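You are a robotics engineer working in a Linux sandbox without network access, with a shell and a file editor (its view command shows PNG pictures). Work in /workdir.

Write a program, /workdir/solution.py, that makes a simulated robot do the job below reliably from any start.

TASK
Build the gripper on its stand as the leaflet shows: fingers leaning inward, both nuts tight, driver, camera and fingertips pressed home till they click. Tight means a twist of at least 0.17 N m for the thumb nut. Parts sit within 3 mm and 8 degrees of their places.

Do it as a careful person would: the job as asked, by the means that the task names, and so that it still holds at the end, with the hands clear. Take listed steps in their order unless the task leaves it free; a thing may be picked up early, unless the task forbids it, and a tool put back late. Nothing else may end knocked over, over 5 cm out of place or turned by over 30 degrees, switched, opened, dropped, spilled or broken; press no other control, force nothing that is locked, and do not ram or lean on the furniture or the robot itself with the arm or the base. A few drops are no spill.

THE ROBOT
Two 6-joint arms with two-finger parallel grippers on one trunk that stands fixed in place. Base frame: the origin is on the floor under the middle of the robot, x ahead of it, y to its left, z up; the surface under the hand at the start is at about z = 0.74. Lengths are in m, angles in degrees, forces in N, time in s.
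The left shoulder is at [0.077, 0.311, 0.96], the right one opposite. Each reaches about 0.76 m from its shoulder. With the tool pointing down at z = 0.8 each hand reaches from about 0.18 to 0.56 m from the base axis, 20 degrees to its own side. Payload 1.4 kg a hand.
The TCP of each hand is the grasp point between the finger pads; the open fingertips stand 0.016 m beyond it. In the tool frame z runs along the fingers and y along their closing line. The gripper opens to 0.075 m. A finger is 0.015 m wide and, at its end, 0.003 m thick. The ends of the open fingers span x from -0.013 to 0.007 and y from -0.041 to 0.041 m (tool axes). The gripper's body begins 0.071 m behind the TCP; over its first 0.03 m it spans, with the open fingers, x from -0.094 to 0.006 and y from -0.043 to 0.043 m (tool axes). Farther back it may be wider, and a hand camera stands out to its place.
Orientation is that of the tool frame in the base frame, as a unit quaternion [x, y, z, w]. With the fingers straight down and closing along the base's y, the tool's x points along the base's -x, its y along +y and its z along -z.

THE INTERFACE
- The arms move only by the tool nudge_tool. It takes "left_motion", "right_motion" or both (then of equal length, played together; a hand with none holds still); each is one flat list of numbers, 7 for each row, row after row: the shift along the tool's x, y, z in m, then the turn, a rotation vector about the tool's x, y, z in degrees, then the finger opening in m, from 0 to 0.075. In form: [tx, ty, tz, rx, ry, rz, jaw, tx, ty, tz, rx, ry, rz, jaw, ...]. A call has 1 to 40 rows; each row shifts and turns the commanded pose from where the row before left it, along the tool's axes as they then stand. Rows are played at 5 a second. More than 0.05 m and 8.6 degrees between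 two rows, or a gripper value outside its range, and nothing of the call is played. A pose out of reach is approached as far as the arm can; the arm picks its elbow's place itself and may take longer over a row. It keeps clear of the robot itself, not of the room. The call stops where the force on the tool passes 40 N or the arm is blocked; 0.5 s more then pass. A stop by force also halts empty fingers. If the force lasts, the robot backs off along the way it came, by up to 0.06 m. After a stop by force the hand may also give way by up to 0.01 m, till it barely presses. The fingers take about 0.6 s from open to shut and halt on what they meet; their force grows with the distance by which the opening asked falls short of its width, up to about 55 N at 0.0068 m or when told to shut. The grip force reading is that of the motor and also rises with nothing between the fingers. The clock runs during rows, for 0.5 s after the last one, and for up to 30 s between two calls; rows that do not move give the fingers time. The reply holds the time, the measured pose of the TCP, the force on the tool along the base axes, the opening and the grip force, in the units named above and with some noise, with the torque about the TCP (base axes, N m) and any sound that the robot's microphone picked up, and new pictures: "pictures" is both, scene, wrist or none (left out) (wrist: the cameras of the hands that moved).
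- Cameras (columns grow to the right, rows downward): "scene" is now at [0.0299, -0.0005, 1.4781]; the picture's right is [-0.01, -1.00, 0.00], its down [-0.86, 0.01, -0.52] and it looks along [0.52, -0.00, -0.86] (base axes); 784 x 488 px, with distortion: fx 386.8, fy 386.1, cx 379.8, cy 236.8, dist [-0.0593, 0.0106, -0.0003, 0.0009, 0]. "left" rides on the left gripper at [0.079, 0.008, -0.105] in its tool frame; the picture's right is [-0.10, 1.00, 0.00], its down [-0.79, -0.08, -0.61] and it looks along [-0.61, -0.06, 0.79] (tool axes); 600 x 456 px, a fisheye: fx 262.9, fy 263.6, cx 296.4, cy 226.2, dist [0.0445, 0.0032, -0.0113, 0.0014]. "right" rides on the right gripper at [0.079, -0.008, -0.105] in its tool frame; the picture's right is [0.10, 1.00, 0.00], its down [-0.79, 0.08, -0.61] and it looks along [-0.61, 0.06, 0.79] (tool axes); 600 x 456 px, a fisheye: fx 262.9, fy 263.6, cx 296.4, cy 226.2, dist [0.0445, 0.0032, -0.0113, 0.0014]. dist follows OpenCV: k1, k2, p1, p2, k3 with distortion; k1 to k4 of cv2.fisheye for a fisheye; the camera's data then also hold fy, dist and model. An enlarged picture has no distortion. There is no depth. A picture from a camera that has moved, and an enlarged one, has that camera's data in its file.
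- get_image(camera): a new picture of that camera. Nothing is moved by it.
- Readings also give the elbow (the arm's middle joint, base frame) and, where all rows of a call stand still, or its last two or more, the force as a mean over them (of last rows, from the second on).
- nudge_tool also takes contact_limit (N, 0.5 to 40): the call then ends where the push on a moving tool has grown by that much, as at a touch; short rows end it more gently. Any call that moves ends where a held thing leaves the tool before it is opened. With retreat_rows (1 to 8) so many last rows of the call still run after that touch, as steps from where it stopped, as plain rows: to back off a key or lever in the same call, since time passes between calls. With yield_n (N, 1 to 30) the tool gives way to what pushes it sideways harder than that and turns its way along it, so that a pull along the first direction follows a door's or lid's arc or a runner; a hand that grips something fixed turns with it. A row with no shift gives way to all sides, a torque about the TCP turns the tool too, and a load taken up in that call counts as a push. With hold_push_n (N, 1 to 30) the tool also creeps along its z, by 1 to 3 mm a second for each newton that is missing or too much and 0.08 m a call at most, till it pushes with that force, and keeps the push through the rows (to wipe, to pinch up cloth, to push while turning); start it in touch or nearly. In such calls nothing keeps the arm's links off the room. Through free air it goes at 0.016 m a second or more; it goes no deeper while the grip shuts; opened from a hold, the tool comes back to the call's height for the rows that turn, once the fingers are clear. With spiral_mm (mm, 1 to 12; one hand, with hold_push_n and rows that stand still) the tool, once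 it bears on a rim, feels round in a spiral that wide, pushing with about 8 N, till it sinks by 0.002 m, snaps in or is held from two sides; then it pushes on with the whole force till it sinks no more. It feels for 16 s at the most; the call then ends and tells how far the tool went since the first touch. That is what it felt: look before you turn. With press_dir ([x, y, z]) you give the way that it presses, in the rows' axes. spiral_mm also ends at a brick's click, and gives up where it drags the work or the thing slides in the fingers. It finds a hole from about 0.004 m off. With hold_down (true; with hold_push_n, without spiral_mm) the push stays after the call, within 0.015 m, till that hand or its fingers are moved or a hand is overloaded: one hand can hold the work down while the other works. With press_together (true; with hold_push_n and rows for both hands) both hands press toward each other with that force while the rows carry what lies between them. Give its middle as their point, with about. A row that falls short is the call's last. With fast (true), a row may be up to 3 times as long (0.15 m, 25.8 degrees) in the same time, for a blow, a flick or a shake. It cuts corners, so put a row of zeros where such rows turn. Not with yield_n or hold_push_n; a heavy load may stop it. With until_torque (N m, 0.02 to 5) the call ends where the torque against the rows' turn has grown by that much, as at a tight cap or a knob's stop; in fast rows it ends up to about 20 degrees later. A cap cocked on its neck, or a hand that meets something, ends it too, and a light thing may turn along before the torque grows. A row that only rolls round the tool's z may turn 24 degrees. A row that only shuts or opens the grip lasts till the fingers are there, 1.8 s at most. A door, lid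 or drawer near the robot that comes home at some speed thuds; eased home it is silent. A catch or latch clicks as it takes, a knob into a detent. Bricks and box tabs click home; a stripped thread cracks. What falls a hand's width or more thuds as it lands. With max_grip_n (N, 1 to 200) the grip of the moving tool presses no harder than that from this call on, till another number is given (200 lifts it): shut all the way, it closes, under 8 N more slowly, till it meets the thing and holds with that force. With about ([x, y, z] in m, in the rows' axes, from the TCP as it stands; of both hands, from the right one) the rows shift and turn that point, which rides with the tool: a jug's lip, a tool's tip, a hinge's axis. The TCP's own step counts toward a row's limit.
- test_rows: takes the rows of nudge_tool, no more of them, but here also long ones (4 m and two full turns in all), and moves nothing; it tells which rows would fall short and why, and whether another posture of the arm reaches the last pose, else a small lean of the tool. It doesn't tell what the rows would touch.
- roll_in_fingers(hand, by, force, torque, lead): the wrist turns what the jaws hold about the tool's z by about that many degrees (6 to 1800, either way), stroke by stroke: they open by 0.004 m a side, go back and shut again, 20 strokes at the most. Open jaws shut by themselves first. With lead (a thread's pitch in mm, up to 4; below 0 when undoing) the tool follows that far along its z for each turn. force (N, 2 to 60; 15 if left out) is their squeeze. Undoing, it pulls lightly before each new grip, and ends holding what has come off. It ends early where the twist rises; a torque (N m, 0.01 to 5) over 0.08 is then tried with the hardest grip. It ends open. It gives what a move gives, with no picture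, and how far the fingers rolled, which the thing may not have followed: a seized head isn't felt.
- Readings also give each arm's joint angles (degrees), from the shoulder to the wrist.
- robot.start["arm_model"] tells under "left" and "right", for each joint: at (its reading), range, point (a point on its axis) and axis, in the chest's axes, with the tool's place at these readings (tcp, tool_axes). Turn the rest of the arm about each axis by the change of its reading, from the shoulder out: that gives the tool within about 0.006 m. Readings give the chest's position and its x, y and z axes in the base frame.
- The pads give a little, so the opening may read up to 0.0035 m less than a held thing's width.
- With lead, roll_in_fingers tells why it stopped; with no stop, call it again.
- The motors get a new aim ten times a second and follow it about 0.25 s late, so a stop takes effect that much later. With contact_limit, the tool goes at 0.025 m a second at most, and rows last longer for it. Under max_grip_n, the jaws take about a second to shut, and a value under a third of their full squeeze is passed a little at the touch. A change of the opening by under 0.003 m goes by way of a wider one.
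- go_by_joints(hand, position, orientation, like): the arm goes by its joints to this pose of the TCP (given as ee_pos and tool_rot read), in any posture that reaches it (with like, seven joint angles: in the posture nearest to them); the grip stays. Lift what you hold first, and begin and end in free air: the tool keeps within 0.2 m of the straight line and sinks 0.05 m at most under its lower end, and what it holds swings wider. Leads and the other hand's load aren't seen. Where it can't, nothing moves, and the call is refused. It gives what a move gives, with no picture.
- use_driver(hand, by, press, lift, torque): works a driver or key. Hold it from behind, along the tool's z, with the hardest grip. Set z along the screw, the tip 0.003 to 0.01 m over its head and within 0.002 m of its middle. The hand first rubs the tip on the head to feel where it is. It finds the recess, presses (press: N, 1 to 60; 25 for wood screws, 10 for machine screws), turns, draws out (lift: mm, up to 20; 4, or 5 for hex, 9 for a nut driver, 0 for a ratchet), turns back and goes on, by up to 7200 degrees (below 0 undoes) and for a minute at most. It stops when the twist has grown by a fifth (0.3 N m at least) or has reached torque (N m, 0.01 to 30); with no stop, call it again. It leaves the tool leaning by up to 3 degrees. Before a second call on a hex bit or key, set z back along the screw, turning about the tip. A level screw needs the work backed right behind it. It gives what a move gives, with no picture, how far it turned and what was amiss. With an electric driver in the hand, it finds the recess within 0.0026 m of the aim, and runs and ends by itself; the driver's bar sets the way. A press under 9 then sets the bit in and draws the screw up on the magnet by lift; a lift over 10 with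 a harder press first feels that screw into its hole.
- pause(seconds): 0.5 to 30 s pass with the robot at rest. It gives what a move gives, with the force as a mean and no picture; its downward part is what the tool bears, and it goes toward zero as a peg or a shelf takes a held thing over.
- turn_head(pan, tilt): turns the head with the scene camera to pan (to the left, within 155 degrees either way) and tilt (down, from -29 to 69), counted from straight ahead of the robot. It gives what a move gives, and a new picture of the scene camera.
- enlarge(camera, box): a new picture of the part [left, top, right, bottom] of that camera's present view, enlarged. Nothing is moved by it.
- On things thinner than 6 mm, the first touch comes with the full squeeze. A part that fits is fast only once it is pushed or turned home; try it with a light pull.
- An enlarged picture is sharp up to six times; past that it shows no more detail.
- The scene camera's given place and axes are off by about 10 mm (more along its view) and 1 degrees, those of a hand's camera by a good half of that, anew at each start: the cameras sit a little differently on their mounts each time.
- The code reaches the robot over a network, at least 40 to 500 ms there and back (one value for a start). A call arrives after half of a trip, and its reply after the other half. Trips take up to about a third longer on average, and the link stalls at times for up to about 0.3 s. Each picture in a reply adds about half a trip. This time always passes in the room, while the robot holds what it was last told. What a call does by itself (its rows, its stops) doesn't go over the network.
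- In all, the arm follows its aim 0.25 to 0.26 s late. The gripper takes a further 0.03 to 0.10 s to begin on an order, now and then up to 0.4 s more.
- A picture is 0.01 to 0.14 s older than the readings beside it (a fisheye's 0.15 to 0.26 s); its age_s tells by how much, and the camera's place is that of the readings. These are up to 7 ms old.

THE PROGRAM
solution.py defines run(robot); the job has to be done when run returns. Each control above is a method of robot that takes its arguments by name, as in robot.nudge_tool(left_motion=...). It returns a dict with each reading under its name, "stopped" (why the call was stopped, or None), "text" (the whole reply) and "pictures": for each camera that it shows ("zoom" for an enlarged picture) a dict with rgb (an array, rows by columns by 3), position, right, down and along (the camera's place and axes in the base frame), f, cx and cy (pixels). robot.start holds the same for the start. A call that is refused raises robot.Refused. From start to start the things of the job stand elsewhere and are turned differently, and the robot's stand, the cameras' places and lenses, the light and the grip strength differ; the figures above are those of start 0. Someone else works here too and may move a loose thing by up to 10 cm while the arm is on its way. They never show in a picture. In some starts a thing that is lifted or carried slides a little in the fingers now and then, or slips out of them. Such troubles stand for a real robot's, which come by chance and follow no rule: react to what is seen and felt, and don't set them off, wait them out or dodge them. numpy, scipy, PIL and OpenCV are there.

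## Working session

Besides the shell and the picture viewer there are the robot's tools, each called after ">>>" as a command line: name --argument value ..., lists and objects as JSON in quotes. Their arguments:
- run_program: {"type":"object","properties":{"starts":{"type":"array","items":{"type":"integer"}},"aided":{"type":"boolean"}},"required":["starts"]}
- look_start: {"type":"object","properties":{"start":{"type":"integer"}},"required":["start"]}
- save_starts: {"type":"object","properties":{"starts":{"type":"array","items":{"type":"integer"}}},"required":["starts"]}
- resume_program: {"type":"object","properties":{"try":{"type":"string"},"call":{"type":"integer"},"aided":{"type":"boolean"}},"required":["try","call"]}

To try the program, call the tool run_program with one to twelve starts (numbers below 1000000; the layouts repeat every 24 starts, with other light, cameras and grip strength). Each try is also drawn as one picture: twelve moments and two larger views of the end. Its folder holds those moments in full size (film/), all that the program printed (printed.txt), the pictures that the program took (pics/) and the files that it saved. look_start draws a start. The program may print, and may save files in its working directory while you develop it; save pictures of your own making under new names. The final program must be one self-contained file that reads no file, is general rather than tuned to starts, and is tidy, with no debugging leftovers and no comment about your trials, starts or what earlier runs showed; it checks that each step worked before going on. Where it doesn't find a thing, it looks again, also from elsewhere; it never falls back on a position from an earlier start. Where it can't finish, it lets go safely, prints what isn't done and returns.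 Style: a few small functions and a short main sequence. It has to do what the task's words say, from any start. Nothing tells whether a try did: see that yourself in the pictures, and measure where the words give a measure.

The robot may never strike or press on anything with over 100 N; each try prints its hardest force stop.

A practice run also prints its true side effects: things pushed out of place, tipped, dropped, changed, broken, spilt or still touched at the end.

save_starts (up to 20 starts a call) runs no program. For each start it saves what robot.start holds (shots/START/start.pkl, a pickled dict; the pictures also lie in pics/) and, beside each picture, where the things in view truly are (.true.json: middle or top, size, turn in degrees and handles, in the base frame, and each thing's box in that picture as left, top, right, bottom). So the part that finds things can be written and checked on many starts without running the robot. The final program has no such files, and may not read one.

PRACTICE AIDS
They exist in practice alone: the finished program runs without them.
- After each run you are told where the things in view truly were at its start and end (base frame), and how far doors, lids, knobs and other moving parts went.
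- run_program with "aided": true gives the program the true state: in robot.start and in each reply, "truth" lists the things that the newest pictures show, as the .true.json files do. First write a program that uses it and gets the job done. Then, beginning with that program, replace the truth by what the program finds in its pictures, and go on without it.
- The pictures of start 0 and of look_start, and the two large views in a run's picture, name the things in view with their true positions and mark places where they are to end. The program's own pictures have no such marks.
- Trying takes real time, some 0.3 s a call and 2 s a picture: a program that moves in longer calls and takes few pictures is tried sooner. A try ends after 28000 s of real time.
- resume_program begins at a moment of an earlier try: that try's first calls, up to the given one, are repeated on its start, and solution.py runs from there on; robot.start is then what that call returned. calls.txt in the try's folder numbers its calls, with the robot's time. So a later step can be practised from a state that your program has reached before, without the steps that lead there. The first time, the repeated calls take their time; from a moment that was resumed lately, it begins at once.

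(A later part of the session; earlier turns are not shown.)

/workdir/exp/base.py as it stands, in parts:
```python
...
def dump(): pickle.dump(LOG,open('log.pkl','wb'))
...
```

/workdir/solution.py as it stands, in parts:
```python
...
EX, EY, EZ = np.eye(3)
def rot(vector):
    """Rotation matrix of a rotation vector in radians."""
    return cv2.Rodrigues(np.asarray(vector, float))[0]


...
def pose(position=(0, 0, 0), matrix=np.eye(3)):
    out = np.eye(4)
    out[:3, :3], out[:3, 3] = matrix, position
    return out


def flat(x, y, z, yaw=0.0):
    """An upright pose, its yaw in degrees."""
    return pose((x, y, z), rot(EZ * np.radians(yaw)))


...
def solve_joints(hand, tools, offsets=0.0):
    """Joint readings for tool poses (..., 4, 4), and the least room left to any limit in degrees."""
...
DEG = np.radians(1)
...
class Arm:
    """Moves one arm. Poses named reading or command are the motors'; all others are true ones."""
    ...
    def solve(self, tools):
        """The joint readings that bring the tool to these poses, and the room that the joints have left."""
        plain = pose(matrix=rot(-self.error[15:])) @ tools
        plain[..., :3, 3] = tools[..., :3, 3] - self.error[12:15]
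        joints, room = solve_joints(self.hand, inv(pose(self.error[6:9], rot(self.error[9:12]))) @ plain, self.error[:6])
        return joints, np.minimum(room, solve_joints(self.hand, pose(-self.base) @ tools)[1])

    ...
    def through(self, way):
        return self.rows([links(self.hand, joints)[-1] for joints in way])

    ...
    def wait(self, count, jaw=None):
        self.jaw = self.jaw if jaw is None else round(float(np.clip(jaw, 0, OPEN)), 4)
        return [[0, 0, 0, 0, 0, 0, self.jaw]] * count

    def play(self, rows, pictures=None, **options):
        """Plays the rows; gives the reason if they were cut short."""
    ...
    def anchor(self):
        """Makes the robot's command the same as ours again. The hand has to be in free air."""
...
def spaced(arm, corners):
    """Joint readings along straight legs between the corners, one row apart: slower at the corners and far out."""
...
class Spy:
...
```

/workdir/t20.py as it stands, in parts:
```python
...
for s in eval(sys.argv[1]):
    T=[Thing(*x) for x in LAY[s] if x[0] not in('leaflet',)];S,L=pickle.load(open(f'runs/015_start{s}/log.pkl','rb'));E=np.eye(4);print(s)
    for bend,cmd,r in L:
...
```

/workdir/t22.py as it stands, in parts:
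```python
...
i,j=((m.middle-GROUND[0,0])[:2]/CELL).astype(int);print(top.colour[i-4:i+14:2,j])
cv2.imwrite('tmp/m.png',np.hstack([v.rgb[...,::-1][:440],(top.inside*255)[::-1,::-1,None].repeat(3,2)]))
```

```bash
cd /workdir && grep -v "search\|mount" runs/016_start2/out.txt | cut -c1-220 | head -70
```

```text
[2 0s] stand 0.82 0.91
[18 0s] fix 1 left fisheye 0.72 [ 9.59 13.39 7.25] [ 3.07 -2.86 1.44]
[18 0s] fix 2 right fisheye 0.84 [ 9.7 -2.45 3.93] [-1.73 0.24 0.95]
[18 0s] base [ 6.05 6.57 -0. ] [483.07 -0.14 740. ]
[23 25s] missing []
[23 25s] ===== driver True left 25 [ 0. 12. 25.] 16.00 2.89
[24 32s] fix 3 left fisheye 0.70 [ 3.81 2.74 -5.54] [0.57 0.61 0.31]
[25 36s] fix 4 left fisheye 0.71 [3.42 0.05 1.33] [-0.18 -0.01 0.16]
[25 36s] refit driver [ 0.14 -0.24 -0.05] -0.84 [0.63 0.63]
[25 36s] pick 0 [ 1.43 -0.01 26.33] [-0.1 -0.07 0.36] lag [-0. 0.4 -0.2 -0.3 0.6 -0.7] b 53 F [-3.3 1.9 2.4] q 0.71
[26 39s] fix 5 left fisheye 0.71 [-0.66 -0.01 -0.53] [ 0.06 0.07 -0.08]
[26 39s] refit driver [ 0.11 -0.27 -0.06] 0.03 [0.77 0.77]
[26 39s] pick 1 [-4.73 -0.91 -0.15] [0.13 0.44 0.45] lag [-0. 0.3 -0.1 -0.4 0.5 -0.5] b 57 F [-1.2 1.1 2.6] q 0.71
[29 50s] fix 6 left fisheye 0.76 [0.65 1.53 1.5 ] [ 0.04 -0.24 -0.15]
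[30 50s] fix 7 left zoom 0.76 [-0.16 -0.25 0.01] [-0.02 0.04 -0.05]
[30 50s] held 0.66 [-0.22 -0.16 1. ] [ 0.73 -0.15 0.54]
[30 50s] put 0 [ 1.84 -0.85 41.48] [-0.66 -0.04 -1.1 ] lag [-0.1 -0.1 0.5 -0.7 0.6 -0.5] b 66 F [-2.2 3. 2.2] q 0.76
[32 53s] fix 8 left zoom 0.70 [0.21 0.41 0.14] [ 0.11 -0.04 -0.11]
[32 53s] held 0.69 [ 1.58 0.21 -1.99] [-0.54 0.62 -0.08]
[32 53s] put 1 [-6.15 -0.79 12.58] [0.3 0.61 0.53] lag [-0.1 0.5 -0.6 0.1 0.5 -0.6] b 71 F [0.9 0.4 2.4] q 0.70
[34 56s] fix 9 left zoom 0.73 [-0.38 -0.35 -0.27] [-0.13 0.03 0.1 ]
[34 56s] held 0.71 [ 0.03 0.06 -0.01] [-0.07 -0.01 0.09]
[34 56s] put 1 [ 0.22 -1.04 13.19] [ 0.07 0.16 -0.36] lag [-0.2 0.5 -0.2 -0.5 0.9 -0.8] b 70 F [-0.8 1. 3. ] q 0.73
[36 59s] fix 10 left zoom 0.72 [0.1 0.19 0.14] [ 0.04 0.01 -0.07]
[36 59s] held 0.71 [ 0.09 -0.01 -0.15] [-0.13 0.03 -0.07]
[36 59s] put 1 [ 0.19 0.73 10.55] [0.08 0.24 0.27] lag [-0.1 0.2 0.1 -0.5 0.6 -0.7] b 70 F [0. 1.1 2.6] q 0.72
[38 61s] fix 11 left zoom 0.71 [-0.44 0.46 -0.51] [-0.09 -0.03 0.01]
[38 61s] held 0.72 [-0.2 0.04 0.26] [-0.02 -0.1 -0.05]
[38 61s] put 2 [0.94 1.03 9.23] [0.59 0.07 0.35] lag [ 0. 0.3 0.3 -1. 0.2 -0.7] b 70 F [-5.3 3.4 6.4] q 0.71
[40 64s] fix 12 left zoom 0.71 [ 0.78 -0.47 0.56] [ 0.1 -0.06 0.02]
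[40 64s] held 0.73 [ 0.16 -0.04 -0.2 ] [ 0.04 0.02 -0.03]
[40 64s] put 1 [-0.51 -0.68 9.03] [-0.62 -0.03 -0.01] lag [ 0. 0.1 -0. -0.3 0.5 -0.3] b 70 F [ 1.2 -0.2 2.2] q 0.71
[42 66s] fix 13 left zoom 0.70 [-0.68 0. -0.3 ] [-0.05 -0.01 -0. ]
[42 66s] held 0.72 [ 0.21 0.03 -0.26] [ 0.03 0.07 -0.08]
[42 66s] put 2 [-0.97 -0.88 8.19] [-0.7 -0.05 0.04] lag [-0. 0.4 -0.1 -0.4 0.5 -0.4] b 71 F [-0.6 0.5 1.9] q 0.70
[44 69s] fix 14 left zoom 0.72 [0.64 0.24 0.27] [ 0.07 -0.07 -0.03]
[44 69s] held 0.70 [-0.23 -0.02 0.25] [-0.12 -0.03 0.17]
[44 69s] put 1 [ 1.25 1.32 11.2 ] [ 0.55 -0.12 -0.17] lag [ 0.1 0.4 -0.2 -0.2 0.2 -0.4] b 70 F [-2. 2.1 1.6] q 0.72
[46 72s] fix 15 left zoom 0.72 [-0.21 0.31 0.12] [-0.01 0.11 0.06]
[46 72s] held 0.73 [ 0.16 0.03 -0.16] [ 0.1 -0. -0.16]
[46 72s] put 1 [-1.54 -1.01 11.77] [-0.26 0.26 0.16] lag [-0. 0.4 -0.2 -0.5 0.6 -0.4] b 70 F [-1. 0.6 2. ] q 0.72
[46 72s] Traceback (most recent call last): File "solution.py", line 1397, in run put(bench, move.arm, move.frame, entry * MM * final, clicks and final) ~~~^^^^^^^^^^^^^^^^^^^^^^^^^^^^^^^^^^^^^^^^^^^^^^^^^^^^^^^^^^^^^^^^
[46 72s] END pics 32 real 93.11 cpu 15.01
```

```bash
cd /workdir && grep "====\|put\|SEAT\|>>\|TROU\|tight" runs/016_start3/out.txt | cut -c1-200 | head -80
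```

```text
[30 37s] ===== driver True right 18 [ 0. 0. 20.] 40.00 2.22
[38 80s] put 0 [ 1.72 2.11 42.57] [ 0.18 -0.16 0.26] lag [ 0.2 -0.1 0.5 -0.5 -0.4 0.8] b 42 F [-9.9 -4.8 0.3] q 0.89
[40 84s] put 1 [-3.02 -1.26 13.35] [-1.47 0.87 -0.18] lag [ 0. 0.4 -0.2 -0.2 -0.4 0.5] b 48 F [-3.2 -3.5 1.2] q 0.78
[42 87s] put 1 [ 0.78 -0.04 11.21] [ 0.1 0.02 -0.08] lag [ 0.1 0.2 0.1 -0.3 -0.6 0.5] b 48 F [-0.9 -2.1 2.6] q 0.77
[44 91s] put 1 [ 0.57 0.09 10.86] [-0.09 0.09 -0.19] lag [ 0. -0.2 0.8 -0.7 -0.2 0.4] b 48 F [-1.6 -0.8 1.8] q 0.76
[46 94s] put 2 [-0.5 -0.18 6.77] [-0.33 0.37 -0.21] lag [ 0. -0. 0.6 -0.8 -0.2 0.3] b 49 F [-5.5 -3.8 1.4] q 0.76
[47 97s] >> nudge_tool ['heard: snap']
[48 97s] put 3 [-0.27 -0.53 0.52] [-0.54 0.24 -0.2 ] lag [ 0. 0.3 0.5 -0.9 -0.1 0.4] b 50 F [1.2 0.2 5.2] q 0.77
[50 100s] SEAT driver 0.80 [ 0.53 -0.02 0.39] [-0.03 -1.6 -0.22]
[50 100s] ===== motor True left 39 [ 0. 0. 36.] 32.00 2.73
[58 136s] put 0 [-3.18 -0.19 23.96] [-0.51 0.51 -0.17] lag [-0.1 0. 0.3 -1.7 0.8 -0.6] b 47 F [-7.1 7.1 0.8] q 0.65
[60 141s] put 1 [-3.25 -1.8 13.34] [ 0.19 0.48 -0.14] lag [-0.1 -0. 0.1 -1.4 0.7 -0.7] b 49 F [-7.7 6.9 -0.5] q 0.65
[62 144s] put 1 [ 0.84 0.68 14.94] [ 0.02 -0.38 0. ] lag [-0.1 -0. 0.3 -1.5 0.8 -0.6] b 48 F [-8. 8.2 0.9] q 0.66
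[64 148s] put 1 [-1.02 -0.29 14.32] [0.06 0.02 0.14] lag [-0. 0.3 -0.5 -0.8 0.6 -0.4] b 48 F [ 2.1 -1.7 0.7] q 0.66
[66 151s] put 1 [ 2.08 -0.35 18.87] [-0.21 -0.48 -0.27] lag [-0. 0.4 -0.2 -1. 0.7 -0.6] b 48 F [0.5 0.4 2. ] q 0.47
[68 155s] put 1 [-1.71 0.34 13.4 ] [0.18 0.6 0.25] lag [-0.1 0.4 -0.4 -1. 0.8 -0.7] b 48 F [-1.5 0.9 0.5] q 0.65
[70 158s] put 1 [ 0.97 -0.39 13.69] [0.07 0.16 0.01] lag [-0. -0.3 0.9 -1.9 0.6 -0.6] b 47 F [-8.6 8.9 -1.1] q 0.64
[72 162s] put 2 [-0.42 -0.63 10.16] [-0.02 0.7 0.11] lag [-0. -0.1 0.7 -1.9 0.5 -0.5] b 48 F [0.9 0.8 0.9] q 0.66
[74 165s] put 3 [ 0.06 -0.44 0.52] [-0.03 0.42 0.27] lag [-0.1 0.1 0.6 -1.8 0.4 -0.5] b 49 F [-0.6 1.3 4.4] q 0.64
[76 169s] SEAT motor 0.84 [ 0.57 -0.61 0.03] [-0.12 -0.04 0.03]
[76 169s] ===== channel True left 45 [18. 0. 11.] 55.70 4.92
[82 194s] put 0 [-7.71 5.3 43.02] [1.07 0.93 0.61] lag [-0.2 0.1 -0.1 -1.4 -0.1 -0.6] b 35 F [-2.7 2.6 -1.5] q 0.73
[84 198s] put 1 [ 0.5 -2.39 40.1 ] [ 0.01 0.39 -0.07] lag [-0.1 0.4 -0.5 -1.2 -0.2 -0.5] b 30 F [-3.6 2.8 0. ] q 0.74
[86 202s] put 1 [ 1.06 -0.74 36.82] [-0.02 0.01 0.03] lag [ 0. 0.1 -0.2 -1.5 -0.4 -0.4] b 32 F [-10.7 7.3 -2.1] q 0.72
[88 205s] put 1 [ 0.39 0.23 38.83] [ 0.04 -0.06 -0.19] lag [-0. 0.2 -0.4 -1. -0.3 -0.3] b 32 F [-7.2 5. -1. ] q 0.74
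[90 209s] put 2 [ 0.39 0.03 34.36] [ 0.07 -0.01 -0.13] lag [-0. 0.5 -0.6 -1. -0.3 -0.3] b 33 F [0.4 0.2 1.2] q 0.73
[92 214s] put 3 [0.22 0.01 0.72] [ 0.04 0.21 -0.02] lag [-0. 0.6 -0.3 -1.7 -0.3 -0.4] b 38 F [1.1 3.4 5.2] q 0.73
[94 217s] SEAT channel 0.84 [ 0.16 -0.3 0.38] [-0.1 0.09 0. ]
[94 217s] ===== pinion True right 18 [ 0. 0. 19.] 13.10 2.79
[101 251s] put 0 [-1.15 0.56 27.29] [-0.47 -0.89 0.24] lag [-0. 0.6 -0.4 -0.1 -0.6 0.7] b 57 F [-2.6 -1.7 1.4] q 0.75
[103 255s] put 1 [-0.27 0.28 18.43] [-0.17 -0.95 -0.69] lag [ 0.1 0.6 -0.5 -0.2 -0.7 0.6] b 56 F [ 1.2 -0.8 2. ] q 0.73
[105 258s] put 2 [ 0.52 0.35 13.61] [-0.65 -5.33 -0.95] lag [ 0.1 0.2 -0. -0.4 -0.7 0.6] b 57 F [-2.1 -1.2 1.1] q 0.76
[107 262s] put 1 [-6.12 0.26 17.19] [ 1.62 10.16 0.69] lag [ 0. 0.3 -0.1 -0.1 -0.5 0.5] b 30 F [-11.6 -5.6 -1.1] q 0.76
[109 266s] put 1 [-0.14 -0.08 17.97] [-0.34 1. -0.12] lag [-0.1 0.3 -0.2 -0.2 -0.4 0.5] b 53 F [-0.6 -0.7 2. ] q 0.71
[111 269s] put 2 [-0.09 0.01 12.49] [-0.34 0.97 -0.11] lag [ 0. 0.5 -0.5 0. -0.4 0.5] b 54 F [0.4 0.3 2.1] q 0.72
[113 272s] put 3 [ 0.36 0.04 -0.37] [-0.65 1.23 -0.26] lag [-0. 0.3 0.3 -0.8 -0.3 0.5] b 56 F [1.5 0. 5.5] q 0.74
[115 276s] SEAT pinion 0.87 [ 0.47 -0.51 -0.41] [ 0.01 -0.56 -0.2 ]
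[115 276s] ===== slider True right 32 [ 0. 0. 23.] 12.00 1.21
[121 302s] put 0 [-1.47 3.15 33.55] [ 0.12 -0.15 0.54] lag [ 0.1 0.3 -0.1 -0.2 -0.8 0.6] b 83 F [0.7 0. 1.9] q 0.76
[123 306s] put 1 [-1.27 -1.45 13.35] [-0.14 0.2 -0. ] lag [ 0. 0.4 -0.2 -0.4 -0.6 0.4] b 85 F [-0.8 -0.7 2.5] q 0.74
[125 310s] put 1 [ 0.65 -0.18 12.25] [0.05 0.06 0.13] lag [ 0.1 0.3 -0.2 -0.3 -0.7 0.6] b 84 F [0.5 0.1 1.3] q 0.71
[127 313s] put 1 [-0.79 -0.29 14.12] [-0.31 0.1 -0.09] lag [-0. 0.4 -0. -0.7 -0.4 0.6] b 85 F [-0.1 -1. 2.1] q 0.73
[129 317s] put 1 [ 0.41 0.86 11.9 ] [ 0.27 0.07 -0.07] lag [-0.1 0. 0.4 -1. -0.5 0.3] b 85 F [ 0.9 -0.6 3.2] q 0.71
[131 320s] put 1 [ 0.47 -1.18 13.7 ] [-0.19 -0.12 0.12] lag [ 0.1 0.2 0. -0.5 -0.5 0.5] b 85 F [0.4 0.4 2.9] q 0.74
[133 324s] put 1 [-0.29 -0.1 13.08] [ 0.15 0. -0.02] lag [ 0.1 0.1 0.2 -0.7 -0.6 0.7] b 85 F [-1. -0.7 1.6] q 0.73
[135 327s] put 2 [-0.31 1.01 7.63] [ 0.03 -0.04 -0.12] lag [-0.1 0.1 0.2 -0.7 -0.4 0.4] b 85 F [ 0.1 -0.5 2.2] q 0.71
[137 330s] put 3 [ 1.49 0.23 -0.19] [ 0.06 -0.55 -0.15] lag [ 0.1 0.3 0.3 -0.8 -0.3 0.5] b 86 F [0.2 0.9 5.7] q 0.74
[139 334s] SEAT slider 0.94 [-0.84 0.85 0.03] [ 0.45 -0.07 -0.07]
[139 334s] ===== slider True left 39 [ 0. 0. 23.] 12.00 2.53
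[147 366s] put 0 [-2.91 -0.49 33.82] [ 0.77 -0.56 -0.37] lag [-0. 0.5 -0.5 -0.3 0.7 -0.6] b 38 F [ 1.2 -1.6 2.2] q 0.55
[149 370s] put 1 [ 0.85 -1.02 13.44] [-0.39 0.76 0.22] lag [-0. 0.1 0.5 -1. 0.6 -0.6] b 35 F [ 0.6 -0.1 1.5] q 0.56
[151 374s] put 1 [ 0.78 0.04 12.21] [-0.07 -0.27 -0.1 ] lag [-0.1 0.2 -0.1 -0.3 0.7 -0.6] b 38 F [-7.7 8.7 -0.9] q 0.57
[153 378s] put 1 [-0.98 -0.49 13.41] [-0.32 0.1 -0.29] lag [-0.1 0.4 -0.3 -0.4 0.8 -0.6] b 38 F [ 2.8 -2. 1.8] q 0.57
[155 381s] put 1 [ 0.49 0.63 13.44] [-0.04 0.05 0.01] lag [-0.1 0.3 -0.1 -0.3 0.7 -0.8] b 38 F [-0.3 1.5 2.5] q 0.57
[157 385s] put 2 [0.1 0.62 6.47] [ 0.96 -0.6 0.46] lag [-0.1 0.4 -0.4 -0.3 0.7 -0.6] b 39 F [ 2.2 -1.9 1.6] q 0.54
[159 387s] put 3 [ 1.82 0.78 -0.17] [0.07 0.07 0.81] lag [-0. 0.3 -0. -0.4 0.3 -0.7] b 40 F [ 1.5 -1.8 5.9] q 0.55
[161 391s] SEAT slider 0.73 [-0.64 -2.23 -0.53] [-2.27 -0.07 0.32]
[161 391s] ===== cover True right 0 [18. 0. 9.] 56.00 1.41
[168 425s] put 0 [-1.19 1.2 36.11] [-0.37 0.65 -0.93] lag [-0. 0.3 0.1 -0.3 0.9 0.4] b 49 F [ 0.1 -1.8 0.7] q 0.85
[170 429s] put 1 [ 1.44 -1.17 28.78] [ 0.38 -0.41 -0.14] lag [ 0.1 0.4 -0.2 -0.1 0.7 0.6] b 52 F [-0.4 -0.3 1.6] q 0.85
[172 433s] put 1 [ 0.47 0.31 26.93] [-0.14 -0.19 -0.29] lag [ 0. 0.3 -0.1 0. 0.8 0.4] b 52 F [ 0. -0.6 0.7] q 0.84
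[174 436s] put 2 [ 0.72 0.78 21.14] [-0.17 -0.29 -0.29] lag [-0. 0.3 -0.2 0.1 0.8 0.3] b 53 F [-1. -1.4 0.6] q 0.84
[176 440s] put 3 [-0.06 0.89 0.49] [-0.4 -0.43 -0.29] lag [-0. 0.7 -0.6 0.1 0.8 0.3] b 56 F [5.6 1.1 7.7] q 0.85
[178 444s] SEAT cover 0.91 [-0.36 -0.29 0.27] [ 0.07 0.01 -0.22]
```

```bash
cd /workdir && sed -n 59p runs/016_start3/raw.txt; grep "====\|put\|SEAT\|>>\|TROU\|tight" runs/016_start9/out.txt | cut -c1-200 | head -40; grep "====\|put\|SEAT\|>>\|TROU\|tight" runs/016_start7/out.txt | cut -c1-200 | tail -32
```

```text
59 nudge_tool {'left_motion': 8} time: 140.6 | left_ee_pos: [0.4873, -0.0852, 0.8111] | left_tool_rot: [0.271, 0.919, -0.061, 0.282] | left_ft_force: [-7.7, 6.9, -0.5] | left_mean force: [-7.81, 8.12, -0.32] | left_wrist_torque: [0.09, 0.06, -0.06] | left_width: 0.0308 | left_gripper_force: 58.2 | left_joint angles: [43.8, 56.5, 0.0, 63.2, 27.7, 98.3, 8.5] | left_elbow: [0.2329, 0.1341, 1.1061] | right_ee_pos: [0.1151, -0.552, 1.0052] | right_tool_rot: [0.625, 0.778, -0.038, 0.05] | right_ft_force: [-0.1, 0.1, -0.4] | right_mean force: [0.04, 0.38, -0.07] | right_wrist_torque: [0.0, -0.02, 0.04] | right_width: 0.0529 | right_gripper_force: 0.0 | right_joint angles: [-77.8, 0.1, 0.0, 97.9, 74.8, 89.8, -0.3] | right_elbow: [0.0641, -0.32, 1.224] | left joints allow a turn about the tool's z of: [130.0, -110.0] | chest position: [0.0001, -0.0001, 0.9598] | chest axes: [[1.0, 0.0, 0.0], [0.0, 1.0, 0.0], [0.0, 0.0, 1.0]] | head pan, tilt: [0.1, 60.1]
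[26 21s] ===== driver True left 25 [ 0. 0. 25.] 40.00 1.40
[34 48s] put 0 [-4.75 -0.76 39.37] [-0.05 1.4 -0.31] lag [-0.1 0.3 -0. -0.4 0.5 -0.5] b 46 F [1. 0. 2.] q 0.77
[36 51s] put 1 [ 5.38 -0.16 14.83] [ 0.1 -0.82 -0.29] lag [-0.2 0.1 0.3 -0.2 0.6 -0.8] b 50 F [-7.5 7.4 0.3] q 0.74
[38 54s] put 1 [-1.28 0.49 11.89] [-0.01 0.45 -0.09] lag [-0.2 0.1 0.2 -0.7 0.7 -0.8] b 51 F [0.6 0.5 1.8] q 0.72
[40 56s] put 1 [-2.43 -0.36 9.36] [0.65 0.88 0.66] lag [-0.1 0.1 -0.1 -0.6 0.4 -0.3] b 52 F [-0.2 0.8 1.2] q 0.71
[42 59s] put 1 [ 1.88 -0.88 13.62] [-0.78 -1.09 -0.63] lag [-0. 0.1 0.1 -0.5 0.4 -0.6] b 52 F [ 1.2 -1.4 1. ] q 0.73
[44 61s] put 1 [-0.89 0.42 12.39] [-0.01 0.23 0.07] lag [-0.1 0.2 0.2 -0.8 0.5 -0.5] b 51 F [ 0.9 -1.5 1.5] q 0.72
[46 64s] put 2 [-0.15 0.43 7.51] [0.11 0.07 0.36] lag [-0.1 0.2 0.3 -0.8 0.6 -0.6] b 51 F [0.4 1.1 2.4] q 0.74
[47 66s] >> nudge_tool ['heard: snap']
[48 66s] put 3 [-0.35 -0.03 0.82] [-0.35 -0. 0.65] lag [-0.1 0.5 0.3 -1.1 0.7 -0.5] b 52 F [ 2. -0.4 7.9] q 0.73
[50 68s] SEAT driver 0.88 [-0.62 -0.18 0.71] [-0.24 1.09 0.49]
[50 68s] ===== motor True left 25 [ 0. 0. 28.] 32.00 0.92
[56 91s] put 0 [-4.18 0.8 19.44] [0.97 4.11 0.11] lag [-0.2 0.2 -0.3 -0.6 0.8 -0.4] b 43 F [-0.3 0.8 0.4] q 0.64
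[58 94s] put 1 [-0.54 -1.27 16.79] [ 0.13 -0.01 -0.23] lag [-0.1 0.2 -0.1 -1. 0.5 -0.7] b 52 F [ 1.6 -0.7 1.3] q 0.64
[60 96s] put 1 [ 1.96 -0.22 16.75] [-0.55 -2.74 0.17] lag [-0.1 0.3 -0. -0.9 0.4 -0.4] b 51 F [0.2 0.1 2.3] q 0.68
[62 99s] put 1 [-2.09 0.62 13.37] [ 0.16 -0.62 -0.02] lag [ 0.1 0.1 0. -0.8 0.1 -0.4] b 46 F [ 2.5 -1.3 0.5] q 0.65
[64 101s] put 1 [ 2.19 -0.53 16.08] [-0.25 -0.54 -0.05] lag [-0.1 0.3 -0.2 -0.6 0.5 -0.5] b 43 F [-0.3 1. 1. ] q 0.68
[66 104s] put 1 [-1.19 1.06 14.68] [ 0.23 0.32 -0.06] lag [ 0.1 0.1 0. -0.8 0.1 -0.4] b 42 F [ 0.6 -1.1 1. ] q 0.67
[68 106s] put 1 [-2.03 -0.4 11.45] [-0.18 0.34 0.16] lag [-0.1 0.3 -0.8 -0.4 0.3 -0.5] b 42 F [ 4.9 -5.6 -0.2] q 0.64
[68 106s] Traceback (most recent call last): File "solution.py", line 1397, in run put(bench, move.arm, move.frame, entry * MM * final, clicks and final) ~~~^^^^^^^^^^^^^^^^^^^^^^^^^^^^^^^^^^^^^^^^^^^
[68 104s] put 1 [ 0.61 -2.19 39.49] [-0.01 -0.17 -0.55] lag [ 0. -0. 0. -1. 0.1 -0.7] b 47 F [-6.5 6.4 -3.9] q 0.85
[70 106s] put 1 [ 0.63 -1.44 40.57] [-0.35 -0.12 0. ] lag [-0.1 0.2 0.1 -1. 0.5 -0.5] b 47 F [ 0.5 -1.1 0. ] q 0.85
[72 109s] put 1 [ 0.96 2.37 38.23] [ 0.12 -0.06 0.17] lag [-0.1 0. 0.3 -1.1 0.3 -0.5] b 47 F [0.4 0. 1.1] q 0.84
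[74 112s] put 1 [-1.07 -1.63 36.6 ] [ 0.27 0.07 -0.2 ] lag [ 0. 0.1 -0.1 -0.9 0.2 -0.7] b 48 F [ 2.6 -0.1 -0.6] q 0.83
[76 115s] put 1 [-0.04 0.69 38.93] [-0.02 0.13 -0.09] lag [-0. -0. 0. -1. 0.3 -0.9] b 47 F [-7.6 5.5 -1.6] q 0.84
[78 118s] put 2 [-0.22 0.66 33.23] [-0.02 0.38 -0.02] lag [-0. -0.3 0.6 -1.5 0.1 -0.7] b 47 F [-4.2 3.2 -0.5] q 0.83
[80 121s] put 3 [0.32 0.1 0.49] [-0.02 0.2 0.18] lag [ 0. 0. 0.5 -1.6 0.2 -0.5] b 52 F [ 2.1 -0.6 4.5] q 0.83
[82 125s] SEAT channel 0.74 [-0.07 0.54 0.35] [-0.11 -0.01 -0.03]
[82 125s] ===== pinion True left 25 [ 0. 0. 19.] 13.10 3.18
[88 148s] put 0 [-1.24 0.47 28.33] [ 0.52 -0.13 -0.09] lag [ 0. 0.4 -0.3 -0.1 0.4 -0.7] b 55 F [1. 0.9 2.4] q 0.78
[90 151s] put 1 [-1.18 -2.01 18.96] [-0.25 0.49 0.03] lag [-0.1 0.3 -0.1 -0.4 0.5 -0.7] b 54 F [-0.5 -0.1 2.3] q 0.77
[92 154s] put 1 [-0.72 0.98 17.31] [-0.01 0.19 0.31] lag [-0. 0.3 -0. -0.6 0.5 -0.5] b 55 F [-1.1 0. 2.6] q 0.74
[94 156s] put 1 [-0.01 0.84 17.27] [ 0.05 -0.22 0.1 ] lag [-0.2 0.5 -0.4 -0.2 0.5 -0.5] b 56 F [-1.7 1.6 0.8] q 0.74
[96 159s] put 1 [-0.29 -0.6 15.6 ] [-0.11 0.29 0.19] lag [-0.1 0.2 -0.2 -0.3 0.4 -0.3] b 55 F [ 3. -1.2 1.7] q 0.75
[98 161s] put 2 [ 0.6 -0.68 14.99] [-0.1 0.14 0.23] lag [-0.1 0.3 0.2 -0.7 0.4 -0.4] b 55 F [-0.4 0.7 3.1] q 0.74
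[100 164s] put 1 [ 0.04 1.05 17.82] [ 0.32 -0.01 -0.12] lag [-0. 0.3 0. -0.5 0.1 -0.5] b 55 F [0.5 0.1 2.1] q 0.74
[102 167s] put 2 [-0.87 0.48 12.59] [0.4 0.11 0.04] lag [ 0. 0.5 -0.1 -0.7 0. -0.4] b 57 F [0. 0.5 2.4] q 0.74
[104 169s] put 3 [-1.67 -0.35 -0.33] [0.5 0.22 0.1 ] lag [ 0.1 0.6 -0.1 -0.9 -0.1 -0.3] b 58 F [ 3.1 -3.1 8.6] q 0.75
[106 173s] SEAT pinion 0.55 [-1.55 0.48 -0.35] [2.14 3.8 0.11]
[106 173s] ===== slider True right 18 [ 0. 0. 23.] 12.00 0.14
[115 207s] put 0 [-3.28 -0.6 32.81] [-0.14 -0.3 0.22] lag [ 0.1 0.3 -0.2 -0.1 -0.7 0.9] b 72 F [ 0.3 -0.2 1.9] q 0.67
[117 211s] put 1 [ 2.03 1.4 14.12] [ 0.11 0.19 -0.08] lag [ 0.1 0.3 -0.1 -0.3 -0.7 0.7] b 72 F [ 0.8 -0.1 1.2] q 0.66
[119 213s] put 1 [ 0.25 0.54 12.73] [-0.04 0.06 -0.12] lag [ 0.1 0.2 -0. -0.4 -0.7 0.5] b 73 F [-0.1 -0.1 1.2] q 0.65
[121 216s] put 2 [0.31 0.53 9.85] [ 0.03 0.15 -0.1 ] lag [ 0. 0.3 0.2 -0.7 -0.6 0.5] b 73 F [2.3 1.1 7.9] q 0.65
[123 219s] put 1 [-1. -0.92 11.56] [-0.2 0.23 -0.05] lag [ 0.1 0.1 0.1 -0.6 -0.7 0.5] b 73 F [-2.7 -2. 0.4] q 0.66
[125 222s] put 1 [ 0.13 0.72 14.18] [ 0.09 -0.2 0.22] lag [ 0.1 0.3 -0.1 -0.3 -0.8 0.7] b 73 F [ 0.8 -0.2 2. ] q 0.66
[127 224s] put 2 [-0.13 0.74 10.18] [ 0.12 -0.18 0.18] lag [ 0.1 0.5 0.1 -0.7 -0.8 0.8] b 73 F [-4.5 -3.8 4.8] q 0.66
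[129 227s] put 1 [ 0.49 -0.4 13.15] [-0.21 0.11 -0.3 ] lag [ 0.1 0.1 -0. -0.4 -0.4 0.4] b 72 F [-0.1 -1.5 1.4] q 0.67
[131 230s] put 2 [ 0.82 -0.28 9.11] [-0.23 0. -0.35] lag [ 0. 0.3 -0.1 -0.4 -0.4 0.4] b 73 F [-0.1 -0.2 1.9] q 0.64
[133 233s] put 1 [ 0.08 0.47 15.32] [ 0.26 -0.27 0.45] lag [ 0.1 0.4 -0. -0.4 -0.7 0.7] b 73 F [-0.8 -1.5 2.9] q 0.67
[135 236s] put 2 [-1.03 0.69 10.12] [0.46 0.29 0.52] lag [ 0.2 0.7 -0. -0.8 -0.7 0.7] b 73 F [ 3.9 2.1 10.2] q 0.60
[135 236s] Traceback (most recent call last): File "solution.py", line 1397, in run put(bench, move.arm, move.frame, entry * MM * final, clicks and final) ~~~^^^^^^^^^^^^^^^^^^^^^^^^^^^^^^^^^^^^^^^^^^
```

```bash
cd /workdir && ls exp runs | head -70; tail -n 40 $(ls -t exp/*.py | head -1)
```

```text
exp:
base.py
e1.py
e2.py
e3.py
e4.py
e5.py
e6.py

runs:
003_start0
004_start0
005_start0
006_start7
007_start3
008_start3
008_start7
009_start0
009_start1
009_start10
009_start11
009_start2
009_start3
009_start4
009_start5
009_start6
009_start7
009_start8
009_start9
010_start7
011_start2
011_start3
011_start7
011_start9
012_start3
013_start3
014_start3
015_start3
015_start6
016_start2
016_start3
016_start7
016_start9
def run(robot):
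    try: run2(robot)
    finally: dump()
def extra(r): print('   ',[l for l in r['text'].split('\n') if not l.startswith(('left_','right_','chest','head','time','right joints'))])
def run2(robot):
    h='right';A=A0(robot,h)
    for T in (toolpose([.44,-.25,.775],10,0),toolpose([.52,-.22,.775],20,35),toolpose([.47,-.25,.775],80,25)):
        A.jaw=0.0
        jgo(A,shifted(T,[0,0,.05]));A.go(T,n=4)
        for k in range(14):
            r=A.play(A.rows(shifted(T,[0,0,-.004*k]),n=2)+A.rows(A.cmd,n=2),tag=str(k),**({'pictures':'wrist'} if k%2 else {}));r['cmd']=A.cmd;keep('p',r)
            if r['stopped'] or r[h+'_ft_force'][2]>26: extra(r);break
        if r['stopped']: A.cmd=tool_of(r,h)
        A.go(T,n=5,tag='up');A.go(T,n=3,tag='up')
        r=A.go(shifted(T,[0,0,-.05]),n=10,tag='contact',contact_limit=5);extra(r)
        if r['stopped']: A.cmd=tool_of(r,h)
        A.go(A.cmd,n=3,tag='still')
        U=shifted(A.cmd,[0,0,.005]);A.go(U,n=4,tag='up')
        r=A.go(A.cmd,n=10,tag='push',hold_push_n=15,press_dir=[float(v) for v in -A.cmd[2,:3]]);extra(r)
        A.go(A.cmd,n=3,tag='still')
        A.go(shifted(A.cmd,[0,0,.008]),n=4,tag='up')
        r=A.go(A.cmd,n=3,tag='spiral',hold_push_n=10,spiral_mm=3,press_dir=[float(v) for v in -A.cmd[2,:3]]);extra(r)
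        A.go(A.cmd,n=3,tag='still')
        A.go(shifted(A.cmd,[0,0,.06]),n=6,tag='up');A.go(A.cmd,n=3,tag='still');A.cmd=tool_of(A.r,h);jabs(A,A.cmd)
```

```bash
cd /workdir && cat > mkx.sh <<'E'
#!/bin/bash
cd /workdir; cat $(ls src/[a-y]_*.py) exp/$1.py > solution.py
E
chmod +x mkx.sh; cat > exp/e7.py <<'E'

def run(robot):
    robot=Spy(robot);arm=Arm(robot,'right');arm.anchor()
    T=flat(.46,-.1,.93,20)@pose(matrix=rot(EY*np.radians(180-25)))
    q0=arm.solve(T)[0];L=[]
    arm.play(arm.through(spaced(arm,[solve_joints('right',arm.command)[0],q0])[1:])+arm.wait(3))
    def rec(tag): L.append((tag,solve_joints('right',arm.command)[0],solve_joints('right',arm.reading)[0],arm.joints,arm.command,arm.reading,arm.reply.get('right_mean force',arm.reply['right_ft_force']),arm.reply['right_wrist_torque'],arm.reply['time']))
    for j,st in ((0,.05),(1,.1),(2,.1),(3,.15),(4,.15)):
        for k in list(range(0,12))+list(range(12,-4,-1)):
            arm.play(arm.through([q0+np.eye(6)[j]*st*k*DEG]));rec(f'j{j}')
    rng=np.random.default_rng(0)
    for k in range(4): arm.play(arm.wait(10));rec('wait')
    pickle.dump(L,open('log.pkl','wb'))
E
./mkx.sh e7
```

```text
(no output)
```

>>> run_program --starts '[9]' --aided true

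```text
start 9: the program ran to its end; ended at 122 s after 146 calls; force stops 0; side effects: none; picture: runs/017_start9/film.png
truly, at the start (base frame, m): gear motor middle [0.564, 0.199, 0.772], turned -116.0 degrees; guide channel middle [0.32, 0.366, 0.748], turned -8.0 degrees; pinion middle [0.599, -0.051, 0.751], turned 91.0 degrees; slotted cover middle [0.416, -0.454, 0.744], turned -73.0 degrees; toothed slider middle [0.323, 0.177, 0.757], turned 158.0 degrees; gripper finger middle [0.525, -0.114, 0.774], turned -61.0 degrees; toothed slider middle [0.323, 0.079, 0.757], turned -88.0 degrees; gripper finger middle [0.285, -0.361, 0.774], turned -146.0 degrees; motor driver middle [0.331, 0.265, 0.756], turned -94.0 degrees; thumb nut middle [0.256, -0.204, 0.747], turned -7.0 degrees; rubber fingertip middle [0.372, -0.257, 0.753], turned 99.0 degrees; thumb nut middle [0.394, 0.058, 0.747], turned -1.0 degrees; rubber fingertip middle [0.504, -0.247, 0.753], turned 61.0 degrees; palm camera middle [0.313, -0.116, 0.754], turned -130.0 degrees
truly, at the end (base frame, m): gear motor middle [0.564, 0.199, 0.772], turned -116.0 degrees; guide channel middle [0.32, 0.366, 0.748], turned -8.0 degrees; pinion middle [0.599, -0.051, 0.751], turned 91.0 degrees; slotted cover middle [0.416, -0.454, 0.744], turned -73.0 degrees; toothed slider middle [0.323, 0.177, 0.757], turned 158.0 degrees; gripper finger middle [0.525, -0.114, 0.774], turned -61.0 degrees; toothed slider middle [0.323, 0.079, 0.757], turned -88.0 degrees; gripper finger middle [0.285, -0.361, 0.774], turned -146.0 degrees; motor driver middle [0.331, 0.265, 0.756], turned -94.0 degrees; thumb nut middle [0.256, -0.204, 0.747], turned -7.0 degrees; rubber fingertip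 middle [0.372, -0.257, 0.753], turned 99.0 degrees; thumb nut middle [0.394, 0.058, 0.747], turned -1.0 degrees; rubber fingertip middle [0.504, -0.247, 0.753], turned 61.0 degrees; palm camera middle [0.313, -0.116, 0.754], turned -130.0 degrees; leaflet middle [0.74, -0.171, 0.873], turned -93.0 degrees
```

```bash
cd /workdir && cat > t23.py <<'E'
import pickle,sys,numpy as np,matplotlib;matplotlib.use('Agg');import matplotlib.pyplot as P
L=pickle.load(open(sys.argv[1]+'/log.pkl','rb'));c=np.degrees([l[1] for l in L]);r=np.degrees([l[2] for l in L]);q=np.degrees([l[3] for l in L])
f,a=P.subplots(6,1,figsize=(14,12))
for j in range(6): a[j].plot(c[:,j]-c[0,j],'.-');a[j].plot(r[:,j]-c[0,j],'.-');a[j].plot(q[:,j]-c[0,j],'-',lw=.5);a[j].grid()
P.tight_layout();P.savefig('tmp/m.png',dpi=80)
E
rm -f tmp/m.png; python t23.py runs/017_start9
```

```text
Traceback (most recent call last):
  File "/workdir/t23.py", line 1, in <module>
    import pickle,sys,numpy as np,matplotlib;matplotlib.use('Agg');import matplotlib.pyplot as P
    ^^^^^^^^^^^^^^^^^^^^^^^^^^^^^^^^^^^^^^^^
ModuleNotFoundError: No module named 'matplotlib'
```

View /workdir/tmp/m.png

```text
The path /workdir/tmp/m.png does not exist. Please provide a valid path.
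```

```bash
cd /workdir && cat > plot.py <<'E'
import numpy as np,cv2
def plot(panels,out='/workdir/tmp/m.png',W=1200,H=150,names=None):
    ims=[]
    for n,series in enumerate(panels):
        im=np.full((H,W,3),255,np.uint8);lo=min(np.nanmin(s) for s in series);hi=max(np.nanmax(s) for s in series);hi=max(hi,lo+1e-6)
        Y=lambda v:int(H-8-(v-lo)/(hi-lo)*(H-16))
        st=10**np.floor(np.log10((hi-lo)/2));st*=[1,2,5][int(np.searchsorted([5,10],(hi-lo)/st))]
        for g in np.arange(np.ceil(lo/st),hi/st)*st: cv2.line(im,(40,Y(g)),(W,Y(g)),(220,220,220));cv2.putText(im,f'{g:.4g}',(0,Y(g)+4),0,.38,(0,0,0))
        for s,c in zip(series,[(200,0,0),(0,0,220),(0,150,0),(150,0,150),(0,150,200),(0,0,0)]):
            p=[(int(45+i*(W-50)/max(len(s)-1,1)),Y(v)) for i,v in enumerate(s) if np.isfinite(v)]
            cv2.polylines(im,[np.array(p)],False,c,1,cv2.LINE_AA);[cv2.circle(im,x,2,c,-1) for x in p]
        if names: cv2.putText(im,names[n],(50,14),0,.45,(0,0,0))
        im[-1]=0;ims.append(im)
    cv2.imwrite(out,np.vstack(ims))
E
cat > t23.py <<'E'
import pickle,sys;from plot import *
L=pickle.load(open(sys.argv[1]+'/log.pkl','rb'));c=np.degrees([l[1] for l in L]);r=np.degrees([l[2] for l in L]);q=np.degrees([l[3] for l in L])
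plot([[c[:,j]-c[0,j],r[:,j]-c[0,j]] for j in range(6)]+[np.array([l[6] for l in L]).T])
E
rm -f tmp/m.png; python t23.py runs/017_start9
```

```text
(no output)
```

View /workdir/tmp/m.png

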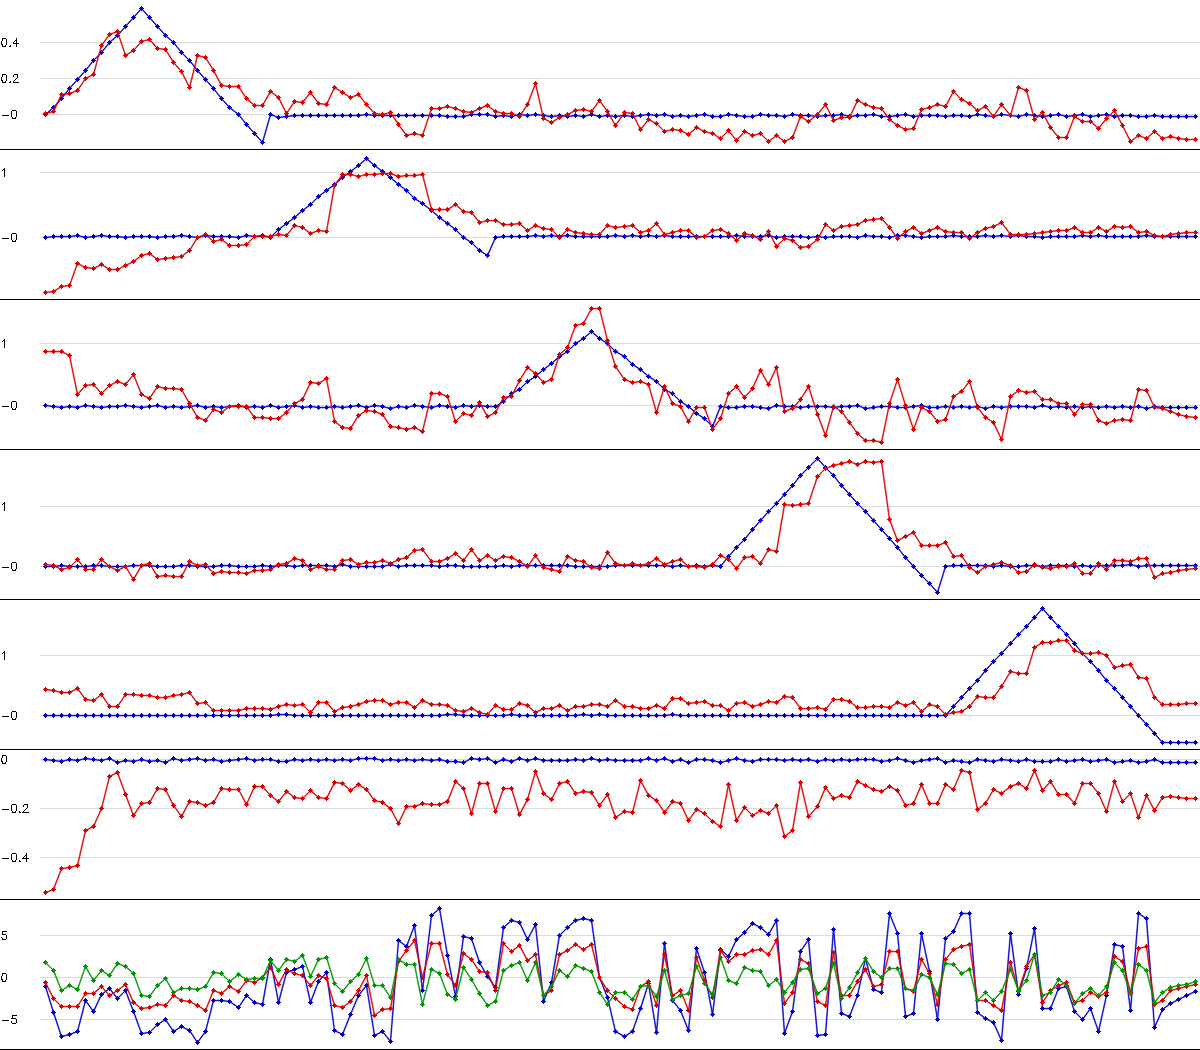

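```bash
cd /workdir && cat > t23.py <<'E'
import pickle,sys;from plot import *
from scipy.spatial.transform import Rotation as R
L=pickle.load(open(sys.argv[1]+'/log.pkl','rb'));c=np.array([l[4] for l in L]);r=np.array([l[5] for l in L])
rv=lambda T:np.degrees(R.from_matrix(T[:,:3,:3]@c[0,:3,:3].T).as_rotvec())
plot([[1e3*(c[:,j,3]-c[0,j,3]),1e3*(r[:,j,3]-c[0,j,3])] for j in range(3)]+[[rv(c)[:,j],rv(r)[:,j]] for j in range(3)]+[[np.diff([l[8] for l in L])]])
E
rm -f tmp/m.png; python t23.py runs/017_start9
```

```text
(no output)
```

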